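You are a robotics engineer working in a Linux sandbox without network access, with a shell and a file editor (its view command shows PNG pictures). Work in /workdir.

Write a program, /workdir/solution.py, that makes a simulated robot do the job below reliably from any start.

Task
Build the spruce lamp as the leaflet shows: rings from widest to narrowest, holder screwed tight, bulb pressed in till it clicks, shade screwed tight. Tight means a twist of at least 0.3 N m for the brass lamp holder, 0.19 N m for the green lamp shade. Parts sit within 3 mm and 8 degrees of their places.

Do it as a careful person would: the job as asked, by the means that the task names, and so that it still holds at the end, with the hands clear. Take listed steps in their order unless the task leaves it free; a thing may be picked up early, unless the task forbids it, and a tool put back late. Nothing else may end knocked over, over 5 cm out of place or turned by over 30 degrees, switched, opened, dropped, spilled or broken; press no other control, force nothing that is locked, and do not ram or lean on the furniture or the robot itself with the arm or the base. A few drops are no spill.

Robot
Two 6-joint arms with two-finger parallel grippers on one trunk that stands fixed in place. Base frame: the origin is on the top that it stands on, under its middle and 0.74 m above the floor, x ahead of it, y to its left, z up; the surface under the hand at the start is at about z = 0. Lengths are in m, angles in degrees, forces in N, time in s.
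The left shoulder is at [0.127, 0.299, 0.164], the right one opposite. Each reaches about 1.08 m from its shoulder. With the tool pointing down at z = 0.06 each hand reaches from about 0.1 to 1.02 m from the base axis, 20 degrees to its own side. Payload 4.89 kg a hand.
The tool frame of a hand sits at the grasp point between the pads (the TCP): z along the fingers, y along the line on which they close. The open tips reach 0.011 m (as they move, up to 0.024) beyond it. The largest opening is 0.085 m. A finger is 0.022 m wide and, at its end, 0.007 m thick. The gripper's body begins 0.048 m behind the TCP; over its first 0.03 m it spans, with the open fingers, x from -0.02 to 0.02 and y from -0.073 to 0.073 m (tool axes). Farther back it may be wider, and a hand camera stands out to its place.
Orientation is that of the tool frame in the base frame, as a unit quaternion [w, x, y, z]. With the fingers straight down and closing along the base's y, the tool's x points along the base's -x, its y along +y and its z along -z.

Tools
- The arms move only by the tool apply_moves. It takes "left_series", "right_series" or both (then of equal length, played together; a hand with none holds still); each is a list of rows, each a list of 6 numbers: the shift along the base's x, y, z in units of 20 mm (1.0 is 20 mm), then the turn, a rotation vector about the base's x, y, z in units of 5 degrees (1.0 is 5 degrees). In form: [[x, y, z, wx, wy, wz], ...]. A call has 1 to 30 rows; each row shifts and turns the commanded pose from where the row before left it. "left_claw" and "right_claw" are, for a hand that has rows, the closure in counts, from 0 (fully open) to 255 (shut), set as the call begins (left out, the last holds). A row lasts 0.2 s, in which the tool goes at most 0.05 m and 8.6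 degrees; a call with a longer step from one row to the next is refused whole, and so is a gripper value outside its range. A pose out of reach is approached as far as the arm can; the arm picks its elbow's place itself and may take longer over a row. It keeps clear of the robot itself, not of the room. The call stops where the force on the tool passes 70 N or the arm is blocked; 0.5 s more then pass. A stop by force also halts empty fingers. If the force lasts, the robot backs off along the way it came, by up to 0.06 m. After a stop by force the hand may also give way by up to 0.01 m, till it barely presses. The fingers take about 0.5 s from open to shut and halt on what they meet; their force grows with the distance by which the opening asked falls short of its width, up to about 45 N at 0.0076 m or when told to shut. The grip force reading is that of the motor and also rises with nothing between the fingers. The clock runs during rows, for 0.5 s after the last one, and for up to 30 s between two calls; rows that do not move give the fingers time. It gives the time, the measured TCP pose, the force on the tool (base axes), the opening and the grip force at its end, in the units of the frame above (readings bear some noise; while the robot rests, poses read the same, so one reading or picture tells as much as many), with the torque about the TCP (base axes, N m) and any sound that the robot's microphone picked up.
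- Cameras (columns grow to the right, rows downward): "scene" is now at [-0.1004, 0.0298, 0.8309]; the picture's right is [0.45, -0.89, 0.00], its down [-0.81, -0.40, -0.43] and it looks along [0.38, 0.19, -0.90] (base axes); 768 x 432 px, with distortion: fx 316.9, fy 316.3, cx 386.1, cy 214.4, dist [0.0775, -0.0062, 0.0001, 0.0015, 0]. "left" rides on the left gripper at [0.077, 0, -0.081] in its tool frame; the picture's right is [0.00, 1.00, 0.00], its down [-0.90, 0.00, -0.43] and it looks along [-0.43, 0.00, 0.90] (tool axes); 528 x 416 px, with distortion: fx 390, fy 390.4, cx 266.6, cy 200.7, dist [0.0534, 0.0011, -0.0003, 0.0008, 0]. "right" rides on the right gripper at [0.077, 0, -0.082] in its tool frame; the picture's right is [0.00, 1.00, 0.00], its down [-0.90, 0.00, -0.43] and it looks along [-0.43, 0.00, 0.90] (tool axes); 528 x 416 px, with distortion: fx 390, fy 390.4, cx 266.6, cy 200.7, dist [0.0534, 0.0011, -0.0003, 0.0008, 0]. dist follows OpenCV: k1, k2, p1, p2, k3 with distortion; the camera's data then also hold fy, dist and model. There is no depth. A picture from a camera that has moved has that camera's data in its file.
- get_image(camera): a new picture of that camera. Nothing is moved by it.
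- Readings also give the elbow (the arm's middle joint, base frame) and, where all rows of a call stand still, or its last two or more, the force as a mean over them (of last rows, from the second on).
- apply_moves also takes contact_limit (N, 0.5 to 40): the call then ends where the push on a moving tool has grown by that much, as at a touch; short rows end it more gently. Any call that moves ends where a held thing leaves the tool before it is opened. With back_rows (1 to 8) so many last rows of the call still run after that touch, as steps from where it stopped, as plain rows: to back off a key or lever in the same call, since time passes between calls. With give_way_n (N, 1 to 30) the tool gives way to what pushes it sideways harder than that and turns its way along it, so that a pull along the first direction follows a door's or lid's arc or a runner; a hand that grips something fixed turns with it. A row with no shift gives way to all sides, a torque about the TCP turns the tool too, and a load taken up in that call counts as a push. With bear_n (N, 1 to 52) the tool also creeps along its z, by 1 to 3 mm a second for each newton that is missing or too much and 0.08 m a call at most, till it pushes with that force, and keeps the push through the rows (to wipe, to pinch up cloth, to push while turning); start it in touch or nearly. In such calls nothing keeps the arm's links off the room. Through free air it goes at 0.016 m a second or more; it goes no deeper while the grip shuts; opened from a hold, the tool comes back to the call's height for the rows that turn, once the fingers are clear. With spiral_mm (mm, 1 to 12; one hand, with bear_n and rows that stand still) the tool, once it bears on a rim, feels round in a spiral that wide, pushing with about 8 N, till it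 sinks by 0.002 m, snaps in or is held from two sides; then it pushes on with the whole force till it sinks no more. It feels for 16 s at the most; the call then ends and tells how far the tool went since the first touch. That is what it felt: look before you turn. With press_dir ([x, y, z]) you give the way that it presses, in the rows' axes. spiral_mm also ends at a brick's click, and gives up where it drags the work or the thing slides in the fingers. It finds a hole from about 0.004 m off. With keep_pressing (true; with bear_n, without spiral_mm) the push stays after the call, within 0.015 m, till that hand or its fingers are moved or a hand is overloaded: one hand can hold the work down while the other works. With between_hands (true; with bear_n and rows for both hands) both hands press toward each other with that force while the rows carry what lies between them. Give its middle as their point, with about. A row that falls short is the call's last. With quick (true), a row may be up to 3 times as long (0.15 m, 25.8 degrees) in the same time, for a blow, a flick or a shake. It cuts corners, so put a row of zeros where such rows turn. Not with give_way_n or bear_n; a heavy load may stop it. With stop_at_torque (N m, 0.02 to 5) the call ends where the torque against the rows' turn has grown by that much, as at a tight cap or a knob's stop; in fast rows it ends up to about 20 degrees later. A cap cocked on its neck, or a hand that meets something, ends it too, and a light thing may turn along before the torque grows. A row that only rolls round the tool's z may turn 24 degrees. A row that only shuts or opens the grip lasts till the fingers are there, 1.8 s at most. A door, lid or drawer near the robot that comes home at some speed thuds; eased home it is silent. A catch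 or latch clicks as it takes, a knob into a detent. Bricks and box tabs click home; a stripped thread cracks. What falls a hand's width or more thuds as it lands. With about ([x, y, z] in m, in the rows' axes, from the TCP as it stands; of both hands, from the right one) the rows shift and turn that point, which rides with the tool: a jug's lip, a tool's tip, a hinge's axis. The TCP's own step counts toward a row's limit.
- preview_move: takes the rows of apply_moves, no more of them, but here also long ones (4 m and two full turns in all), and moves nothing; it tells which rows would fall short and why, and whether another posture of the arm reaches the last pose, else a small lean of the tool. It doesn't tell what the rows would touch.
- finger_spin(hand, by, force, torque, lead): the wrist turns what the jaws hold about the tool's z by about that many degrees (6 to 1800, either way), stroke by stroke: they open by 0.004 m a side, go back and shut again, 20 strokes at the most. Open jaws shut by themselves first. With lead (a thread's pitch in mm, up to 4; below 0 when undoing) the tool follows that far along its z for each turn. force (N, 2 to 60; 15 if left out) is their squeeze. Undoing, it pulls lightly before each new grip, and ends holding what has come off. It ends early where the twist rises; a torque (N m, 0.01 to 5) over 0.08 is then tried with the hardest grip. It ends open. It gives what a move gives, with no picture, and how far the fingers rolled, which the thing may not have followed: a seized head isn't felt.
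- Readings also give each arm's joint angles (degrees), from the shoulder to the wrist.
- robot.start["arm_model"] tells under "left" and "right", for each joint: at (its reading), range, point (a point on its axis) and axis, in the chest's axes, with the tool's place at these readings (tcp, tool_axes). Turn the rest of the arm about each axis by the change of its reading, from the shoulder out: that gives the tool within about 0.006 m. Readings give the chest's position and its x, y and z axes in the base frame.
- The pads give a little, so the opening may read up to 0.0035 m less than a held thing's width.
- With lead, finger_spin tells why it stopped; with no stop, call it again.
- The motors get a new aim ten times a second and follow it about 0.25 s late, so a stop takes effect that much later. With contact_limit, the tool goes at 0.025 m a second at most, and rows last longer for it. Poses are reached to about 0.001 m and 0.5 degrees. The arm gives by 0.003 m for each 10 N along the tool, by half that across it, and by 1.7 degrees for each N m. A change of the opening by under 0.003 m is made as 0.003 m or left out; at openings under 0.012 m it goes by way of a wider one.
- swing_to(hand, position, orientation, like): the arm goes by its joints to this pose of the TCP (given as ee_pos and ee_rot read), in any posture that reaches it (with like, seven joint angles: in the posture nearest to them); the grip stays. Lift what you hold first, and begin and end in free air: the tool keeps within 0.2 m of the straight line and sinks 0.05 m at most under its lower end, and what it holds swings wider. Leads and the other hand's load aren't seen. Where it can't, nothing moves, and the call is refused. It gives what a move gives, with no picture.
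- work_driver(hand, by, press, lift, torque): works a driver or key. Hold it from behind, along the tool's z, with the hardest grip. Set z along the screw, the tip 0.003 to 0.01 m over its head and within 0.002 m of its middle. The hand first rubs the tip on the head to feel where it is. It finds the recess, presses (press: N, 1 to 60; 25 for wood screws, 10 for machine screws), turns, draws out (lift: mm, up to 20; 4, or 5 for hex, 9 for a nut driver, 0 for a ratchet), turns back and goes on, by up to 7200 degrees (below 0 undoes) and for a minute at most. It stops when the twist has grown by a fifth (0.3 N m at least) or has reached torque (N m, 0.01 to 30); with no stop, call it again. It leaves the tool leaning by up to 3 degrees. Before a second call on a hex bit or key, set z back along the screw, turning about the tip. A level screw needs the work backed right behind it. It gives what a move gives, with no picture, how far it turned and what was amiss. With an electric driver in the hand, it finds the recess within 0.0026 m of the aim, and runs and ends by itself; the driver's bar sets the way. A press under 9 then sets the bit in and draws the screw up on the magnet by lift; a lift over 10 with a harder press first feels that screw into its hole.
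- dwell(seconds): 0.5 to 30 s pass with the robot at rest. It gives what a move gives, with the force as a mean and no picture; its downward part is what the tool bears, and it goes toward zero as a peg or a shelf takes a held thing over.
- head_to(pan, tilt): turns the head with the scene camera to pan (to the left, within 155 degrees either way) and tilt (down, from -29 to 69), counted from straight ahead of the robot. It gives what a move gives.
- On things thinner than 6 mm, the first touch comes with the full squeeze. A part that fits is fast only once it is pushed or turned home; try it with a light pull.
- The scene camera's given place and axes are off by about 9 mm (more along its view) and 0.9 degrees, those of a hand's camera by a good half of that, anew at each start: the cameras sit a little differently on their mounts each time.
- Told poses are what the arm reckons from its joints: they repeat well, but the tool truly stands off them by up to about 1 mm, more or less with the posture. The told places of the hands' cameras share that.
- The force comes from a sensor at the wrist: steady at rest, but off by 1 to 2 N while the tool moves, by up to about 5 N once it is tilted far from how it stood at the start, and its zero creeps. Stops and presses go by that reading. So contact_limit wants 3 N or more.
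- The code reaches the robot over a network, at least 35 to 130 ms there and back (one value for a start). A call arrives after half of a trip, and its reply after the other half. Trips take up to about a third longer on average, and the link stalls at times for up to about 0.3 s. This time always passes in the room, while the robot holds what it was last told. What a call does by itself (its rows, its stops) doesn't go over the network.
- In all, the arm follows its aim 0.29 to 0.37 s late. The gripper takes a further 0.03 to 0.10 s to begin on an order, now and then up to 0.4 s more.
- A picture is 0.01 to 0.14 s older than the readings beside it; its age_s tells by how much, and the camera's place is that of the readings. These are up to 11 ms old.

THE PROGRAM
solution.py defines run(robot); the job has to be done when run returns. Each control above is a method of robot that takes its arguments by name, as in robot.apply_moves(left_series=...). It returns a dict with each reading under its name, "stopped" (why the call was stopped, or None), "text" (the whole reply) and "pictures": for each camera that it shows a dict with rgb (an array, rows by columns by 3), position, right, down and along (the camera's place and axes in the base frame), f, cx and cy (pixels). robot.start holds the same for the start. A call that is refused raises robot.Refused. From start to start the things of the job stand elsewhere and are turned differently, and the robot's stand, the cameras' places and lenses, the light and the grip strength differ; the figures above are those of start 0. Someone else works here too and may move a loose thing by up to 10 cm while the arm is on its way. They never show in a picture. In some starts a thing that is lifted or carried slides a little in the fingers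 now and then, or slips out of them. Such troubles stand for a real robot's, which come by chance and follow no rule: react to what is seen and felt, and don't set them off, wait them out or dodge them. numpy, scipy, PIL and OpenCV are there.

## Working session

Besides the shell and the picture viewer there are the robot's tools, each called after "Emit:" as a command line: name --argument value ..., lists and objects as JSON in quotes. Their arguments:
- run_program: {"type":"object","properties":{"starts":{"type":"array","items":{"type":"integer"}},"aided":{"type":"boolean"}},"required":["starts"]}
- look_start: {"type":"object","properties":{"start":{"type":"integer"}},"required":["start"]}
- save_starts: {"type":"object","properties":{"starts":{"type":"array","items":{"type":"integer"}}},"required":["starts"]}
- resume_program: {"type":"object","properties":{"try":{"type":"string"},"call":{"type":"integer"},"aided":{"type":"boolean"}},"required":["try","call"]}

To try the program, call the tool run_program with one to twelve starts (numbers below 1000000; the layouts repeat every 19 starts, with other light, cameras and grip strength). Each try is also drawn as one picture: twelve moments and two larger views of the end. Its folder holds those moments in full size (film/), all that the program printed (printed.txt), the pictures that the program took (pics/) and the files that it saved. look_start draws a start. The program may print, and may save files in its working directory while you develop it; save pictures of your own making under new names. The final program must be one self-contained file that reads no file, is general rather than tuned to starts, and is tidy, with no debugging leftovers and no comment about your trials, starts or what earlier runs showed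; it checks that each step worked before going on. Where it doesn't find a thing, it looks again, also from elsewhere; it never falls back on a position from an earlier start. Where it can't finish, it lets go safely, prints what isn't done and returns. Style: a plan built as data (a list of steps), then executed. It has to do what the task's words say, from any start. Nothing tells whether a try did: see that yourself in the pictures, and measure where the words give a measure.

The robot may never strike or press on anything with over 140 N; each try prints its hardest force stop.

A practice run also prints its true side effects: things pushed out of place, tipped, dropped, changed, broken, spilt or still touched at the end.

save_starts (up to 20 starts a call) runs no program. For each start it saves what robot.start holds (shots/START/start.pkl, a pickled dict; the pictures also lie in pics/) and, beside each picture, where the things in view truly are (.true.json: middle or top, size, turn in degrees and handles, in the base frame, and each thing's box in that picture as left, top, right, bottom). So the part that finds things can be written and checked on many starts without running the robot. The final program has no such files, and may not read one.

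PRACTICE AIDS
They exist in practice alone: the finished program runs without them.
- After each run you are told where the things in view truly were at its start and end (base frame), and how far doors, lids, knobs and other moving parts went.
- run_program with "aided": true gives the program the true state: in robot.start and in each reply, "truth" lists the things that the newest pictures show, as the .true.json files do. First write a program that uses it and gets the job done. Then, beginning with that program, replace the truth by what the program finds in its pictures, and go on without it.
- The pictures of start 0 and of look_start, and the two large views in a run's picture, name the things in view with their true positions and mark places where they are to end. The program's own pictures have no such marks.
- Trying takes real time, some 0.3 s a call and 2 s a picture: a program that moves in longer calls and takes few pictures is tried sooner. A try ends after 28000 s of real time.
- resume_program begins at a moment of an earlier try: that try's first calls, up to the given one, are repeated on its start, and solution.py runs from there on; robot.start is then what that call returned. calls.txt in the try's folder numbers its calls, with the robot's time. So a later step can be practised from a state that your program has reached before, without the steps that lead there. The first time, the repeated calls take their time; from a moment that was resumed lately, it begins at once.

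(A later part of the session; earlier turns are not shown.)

View /workdir/m.png

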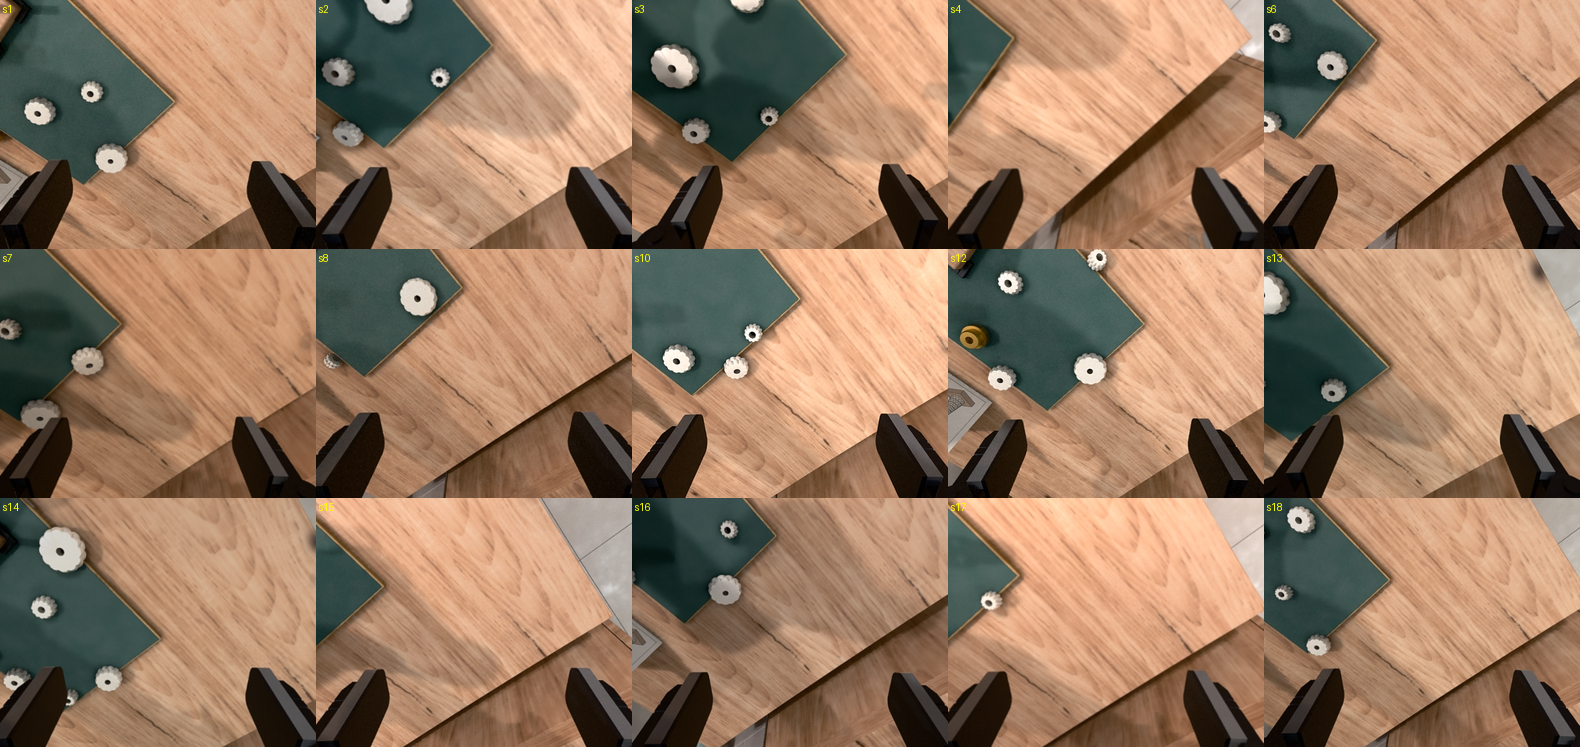

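```bash
cd /workdir && ls -la . dev runs && cat dev/base.py
```

```text
.:
total 10976
drwxr-xr-x  7 agent agent    4096 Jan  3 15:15 .
drwxr-xr-x 22 root  root     4096 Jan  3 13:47 ..
drwxr-xr-x  2 agent agent    4096 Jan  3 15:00 dev
-rw-r--r--  1 agent agent 1895694 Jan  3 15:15 m.png
-rw-r--r--  1 agent agent 2996829 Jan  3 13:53 m_0.png
-rw-r--r--  1 agent agent 2893221 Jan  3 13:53 m_12.png
-rw-r--r--  1 agent agent  470351 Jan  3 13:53 m_18.png
-rw-r--r--  1 agent agent 2921057 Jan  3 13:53 m_6.png
-rw-r--r--  1 agent agent     645 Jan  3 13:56 mont.py
drwxr-xr-x  2 agent agent    4096 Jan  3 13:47 pics
drwxr-xr-x 10 agent agent    4096 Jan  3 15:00 runs
drwxr-xr-x 21 agent agent    4096 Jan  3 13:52 shots
-rw-r--r--  1 agent agent    7968 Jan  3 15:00 solution.py
drwxr-xr-x  3 agent agent    4096 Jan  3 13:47 start0
-rw-r--r--  1 agent agent     710 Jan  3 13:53 summ.py
-rw-r--r--  1 agent agent     738 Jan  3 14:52 t1.py

dev:
total 48
drwxr-xr-x 2 agent agent 4096 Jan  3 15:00 .
drwxr-xr-x 7 agent agent 4096 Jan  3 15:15 ..
-rw-r--r-- 1 agent agent 4858 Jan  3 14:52 base.py
-rw-r--r-- 1 agent agent 1339 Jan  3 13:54 e1.py
-rw-r--r-- 1 agent agent  492 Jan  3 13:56 e2.py
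-rw-r--r-- 1 agent agent 1882 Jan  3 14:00 e3.py
-rw-r--r-- 1 agent agent 1884 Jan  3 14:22 e4.py
-rw-r--r-- 1 agent agent 2099 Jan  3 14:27 e5.py
-rw-r--r-- 1 agent agent  568 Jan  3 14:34 e6.py
-rw-r--r-- 1 agent agent 1774 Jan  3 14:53 e7.py
-rw-r--r-- 1 agent agent 3110 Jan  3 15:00 e8.py

runs:
total 40
drwxr-xr-x 10 agent agent 4096 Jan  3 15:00 .
drwxr-xr-x  7 agent agent 4096 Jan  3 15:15 ..
drwxr-xr-x  4 agent agent 4096 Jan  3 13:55 002_start0
drwxr-xr-x  4 agent agent 4096 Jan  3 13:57 003_start0
drwxr-xr-x  4 agent agent 4096 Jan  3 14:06 004_start14
drwxr-xr-x  4 agent agent 4096 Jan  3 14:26 005_start14
drwxr-xr-x  4 agent agent 4096 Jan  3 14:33 006_start14
drwxr-xr-x  4 agent agent 4096 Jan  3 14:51 007_start14
drwxr-xr-x  4 agent agent 4096 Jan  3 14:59 008_start14
drwxr-xr-x  4 agent agent 4096 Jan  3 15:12 009_start14
import numpy as np, cv2, pickle, json
from scipy.spatial.transform import Rotation as Rot

def quat_R(q): return Rot.from_quat([q[1],q[2],q[3],q[0]]).as_matrix()
def R_quat(R):
    q=Rot.from_matrix(R).as_quat(); return [float(q[3]),float(q[0]),float(q[1]),float(q[2])]
def rot(axis,deg):
    a=np.array(axis,float); return Rot.from_rotvec(a/np.linalg.norm(a)*np.radians(deg)).as_matrix()
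DOWN=np.diag([-1.,1,-1])
def down(yaw): return rot([0,0,1],yaw)@DOWN
CAM_P=np.array([0.077,0,-0.081]); CAM_R=np.array([[0,1,0],[-0.902,0,-0.431],[-0.431,0,0.902]]).T
def cam_pose(eye,at,up=(0,0,1)):
    eye=np.array(eye,float); z=np.array(at,float)-eye; z/=np.linalg.norm(z)
    x=np.cross(z,up); x/=np.linalg.norm(x); y=np.cross(z,x)
    R=Rot.from_matrix(np.c_[x,y,z]@CAM_R.T).as_matrix()
    return eye-R@CAM_P,R
class Bot:
    def __init__(s,robot):
        s.r=robot; s.last=robot.start; s.n=0
    def pose(s,h): return np.array(s.last[h+'_ee_pos']),quat_R(s.last[h+'_ee_rot'])
    def call(s,name,show=False,**k):
        r=getattr(s.r,name)(**k)
        if 'left_ee_pos' in r: s.last=r
        if show: print('>>',name,{a:b for a,b in k.items() if 'series' not in a},'\n',r['text'])
        elif r.get('stopped'): print('STOP',name,r['stopped'])
        return r
    def rows(s,h,p,R,step=0.04,turn=8):
        p0,R0=s.pose(h); d=np.array(p)-p0; w=np.degrees(Rot.from_matrix(R@R0.T).as_rotvec())
        n=max(1,int(np.ceil(max(np.linalg.norm(d)/step,np.linalg.norm(w)/turn))))
        return [list(map(float,np.r_[d/n/0.02,w/n/5]))]*n
    def move(s,h,p,R=None,step=0.04,turn=8,show=False,**k):
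        if R is None: R=s.pose(h)[1]
        rows=s.rows(h,p,R,step,turn)
        while rows:
            r=s.call('apply_moves',show=show,**{h+'_series':rows[:30]},**k); rows=rows[30:]
            if r['stopped']: break
        p1,R1=s.pose(h)
        print(h,'->',np.round(p1,4),'err',np.round((p1-p)*1000,1),round(np.degrees(Rot.from_matrix(R1@R.T).magnitude()),1),s.last[h+'_joint angles'],'F',s.last[h+'_force'])
        return r
    def grip(s,h,c,n=3,show=False):
        r=s.call('apply_moves',show=show,**{h+'_series':[[0]*6]*n,h+'_claw':int(c)})
        print(h,'grip',c,r[h+'_gripper_width'],r[h+'_grasp_force']); return r
    def pic(s,c,name):
        r=s.r.get_image(camera=c); p=r['pictures'][c]
        cv2.imwrite(f'{name}.png',p['rgb'][...,::-1])
        pickle.dump(dict(pic=p,truth=r.get('truth'),state={k:v for k,v in s.last.items() if k not in('pictures',)}),open(f'{name}.pkl','wb'))
        return r
def tip(w): return 0.011+np.sqrt(0.0575**2-(0.037-(0.085-w)/2)**2)-0.044
def claw(w): return int(np.clip(255*(1-w/0.085),0,255))
def brief(r):
    return ' | '.join(l for l in r['text'].split('\n') if not l.startswith(('right_','chest','head','left_elbow','left joints','left_joint','right joints')))
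def truth(b,name,cam='left'):
    r=b.r.get_image(camera=cam)
    out=[(t['name'],t['centre'],t['yaw'],t['tilt']) for t in r['truth'] if name in t['name']]
    print('TRUTH',out); return out
SIDE={'left':-1,'right':1}; Z=np.array([0,0,1.])
def base_of(h): return np.array([0.06,-0.42*SIDE[h],0.164])
def fk(h,q):
    s=SIDE[h]; a=np.radians(q); ph=s*a[0]
    u=np.array([np.cos(ph),np.sin(ph),0]); v=np.cross(Z,u)
    w=base_of(h)+0.425*(np.sin(a[1])*u+np.cos(a[1])*Z)+0.392*(np.sin(a[1]+a[2])*u+np.cos(a[1]+a[2])*Z)+s*0.134*v
    be=a[1]+a[2]-a[3]; e=np.cos(be)*u-np.sin(be)*Z; d=-(np.sin(be)*u+np.cos(be)*Z)
    z=d*np.sin(a[4])+s*v*np.cos(a[4]); x=-e*np.cos(s*a[5])+np.cross(z,-e)*np.sin(s*a[5])
    return w+0.1*e+0.242*z,np.c_[x,np.cross(z,x),z]
def ik(h,p,R,flip=1):
    s=SIDE[h]; z=R[:,2]; P=np.array(p)-0.242*z-base_of(h); r=np.hypot(*P[:2])
    if r<0.135: return None
    ph=np.arctan2(P[1],P[0])-np.arcsin(s*0.134/r)
    u=np.array([np.cos(ph),np.sin(ph),0]); v=np.cross(Z,u)
    q6=flip*np.arccos(np.clip(s*z@v,-1,1)); d=(z-s*v*np.cos(q6))/np.sin(q6)
    be=np.arctan2(-d@u,-d[2]); e=np.cos(be)*u-np.sin(be)*Z; W=P-0.1*e
    c=((W@u)**2+W[2]**2-0.425**2-0.392**2)/(2*0.425*0.392)
    if abs(c)>1: return None
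    q3=np.arccos(c); q2=np.arctan2(W@u,W[2])-np.arctan2(0.392*np.sin(q3),0.425+0.392*c)
    q7=s*np.arctan2(R[:,0]@np.cross(z,-e),R[:,0]@-e)
    q=np.degrees([s*ph,q2,q3,q2+q3-be,q6,q7]); q[0]=(q[0]+180)%360-180; q[3]=(q[3]+76)%360-76
    return q
def joints(b,h): q=b.last[h+'_joint angles']; return np.array(q[:2]+q[3:])
def jmove(b,h,p,R):
    q0=joints(b,h); q1=ik(h,p,R); print('jmove',q0,np.round(q1))
    n=int(np.ceil(max(np.abs(q1-q0).sum()/8,np.linalg.norm(p-b.pose(h)[0])/0.035,1)))
    P=[b.pose(h)]+[fk(h,q0+(q1-q0)*k/n) for k in range(1,n)]+[(np.array(p),R)]
    rows=[list(map(float,np.r_[(B[0]-A[0])/0.02,np.degrees(Rot.from_matrix(B[1]@A[1].T).as_rotvec())/5])) for A,B in zip(P,P[1:])]
    while rows:
        r=b.call('apply_moves',**{h+'_series':rows[:30]}); rows=rows[30:]
    return b.move(h,p,R)
```

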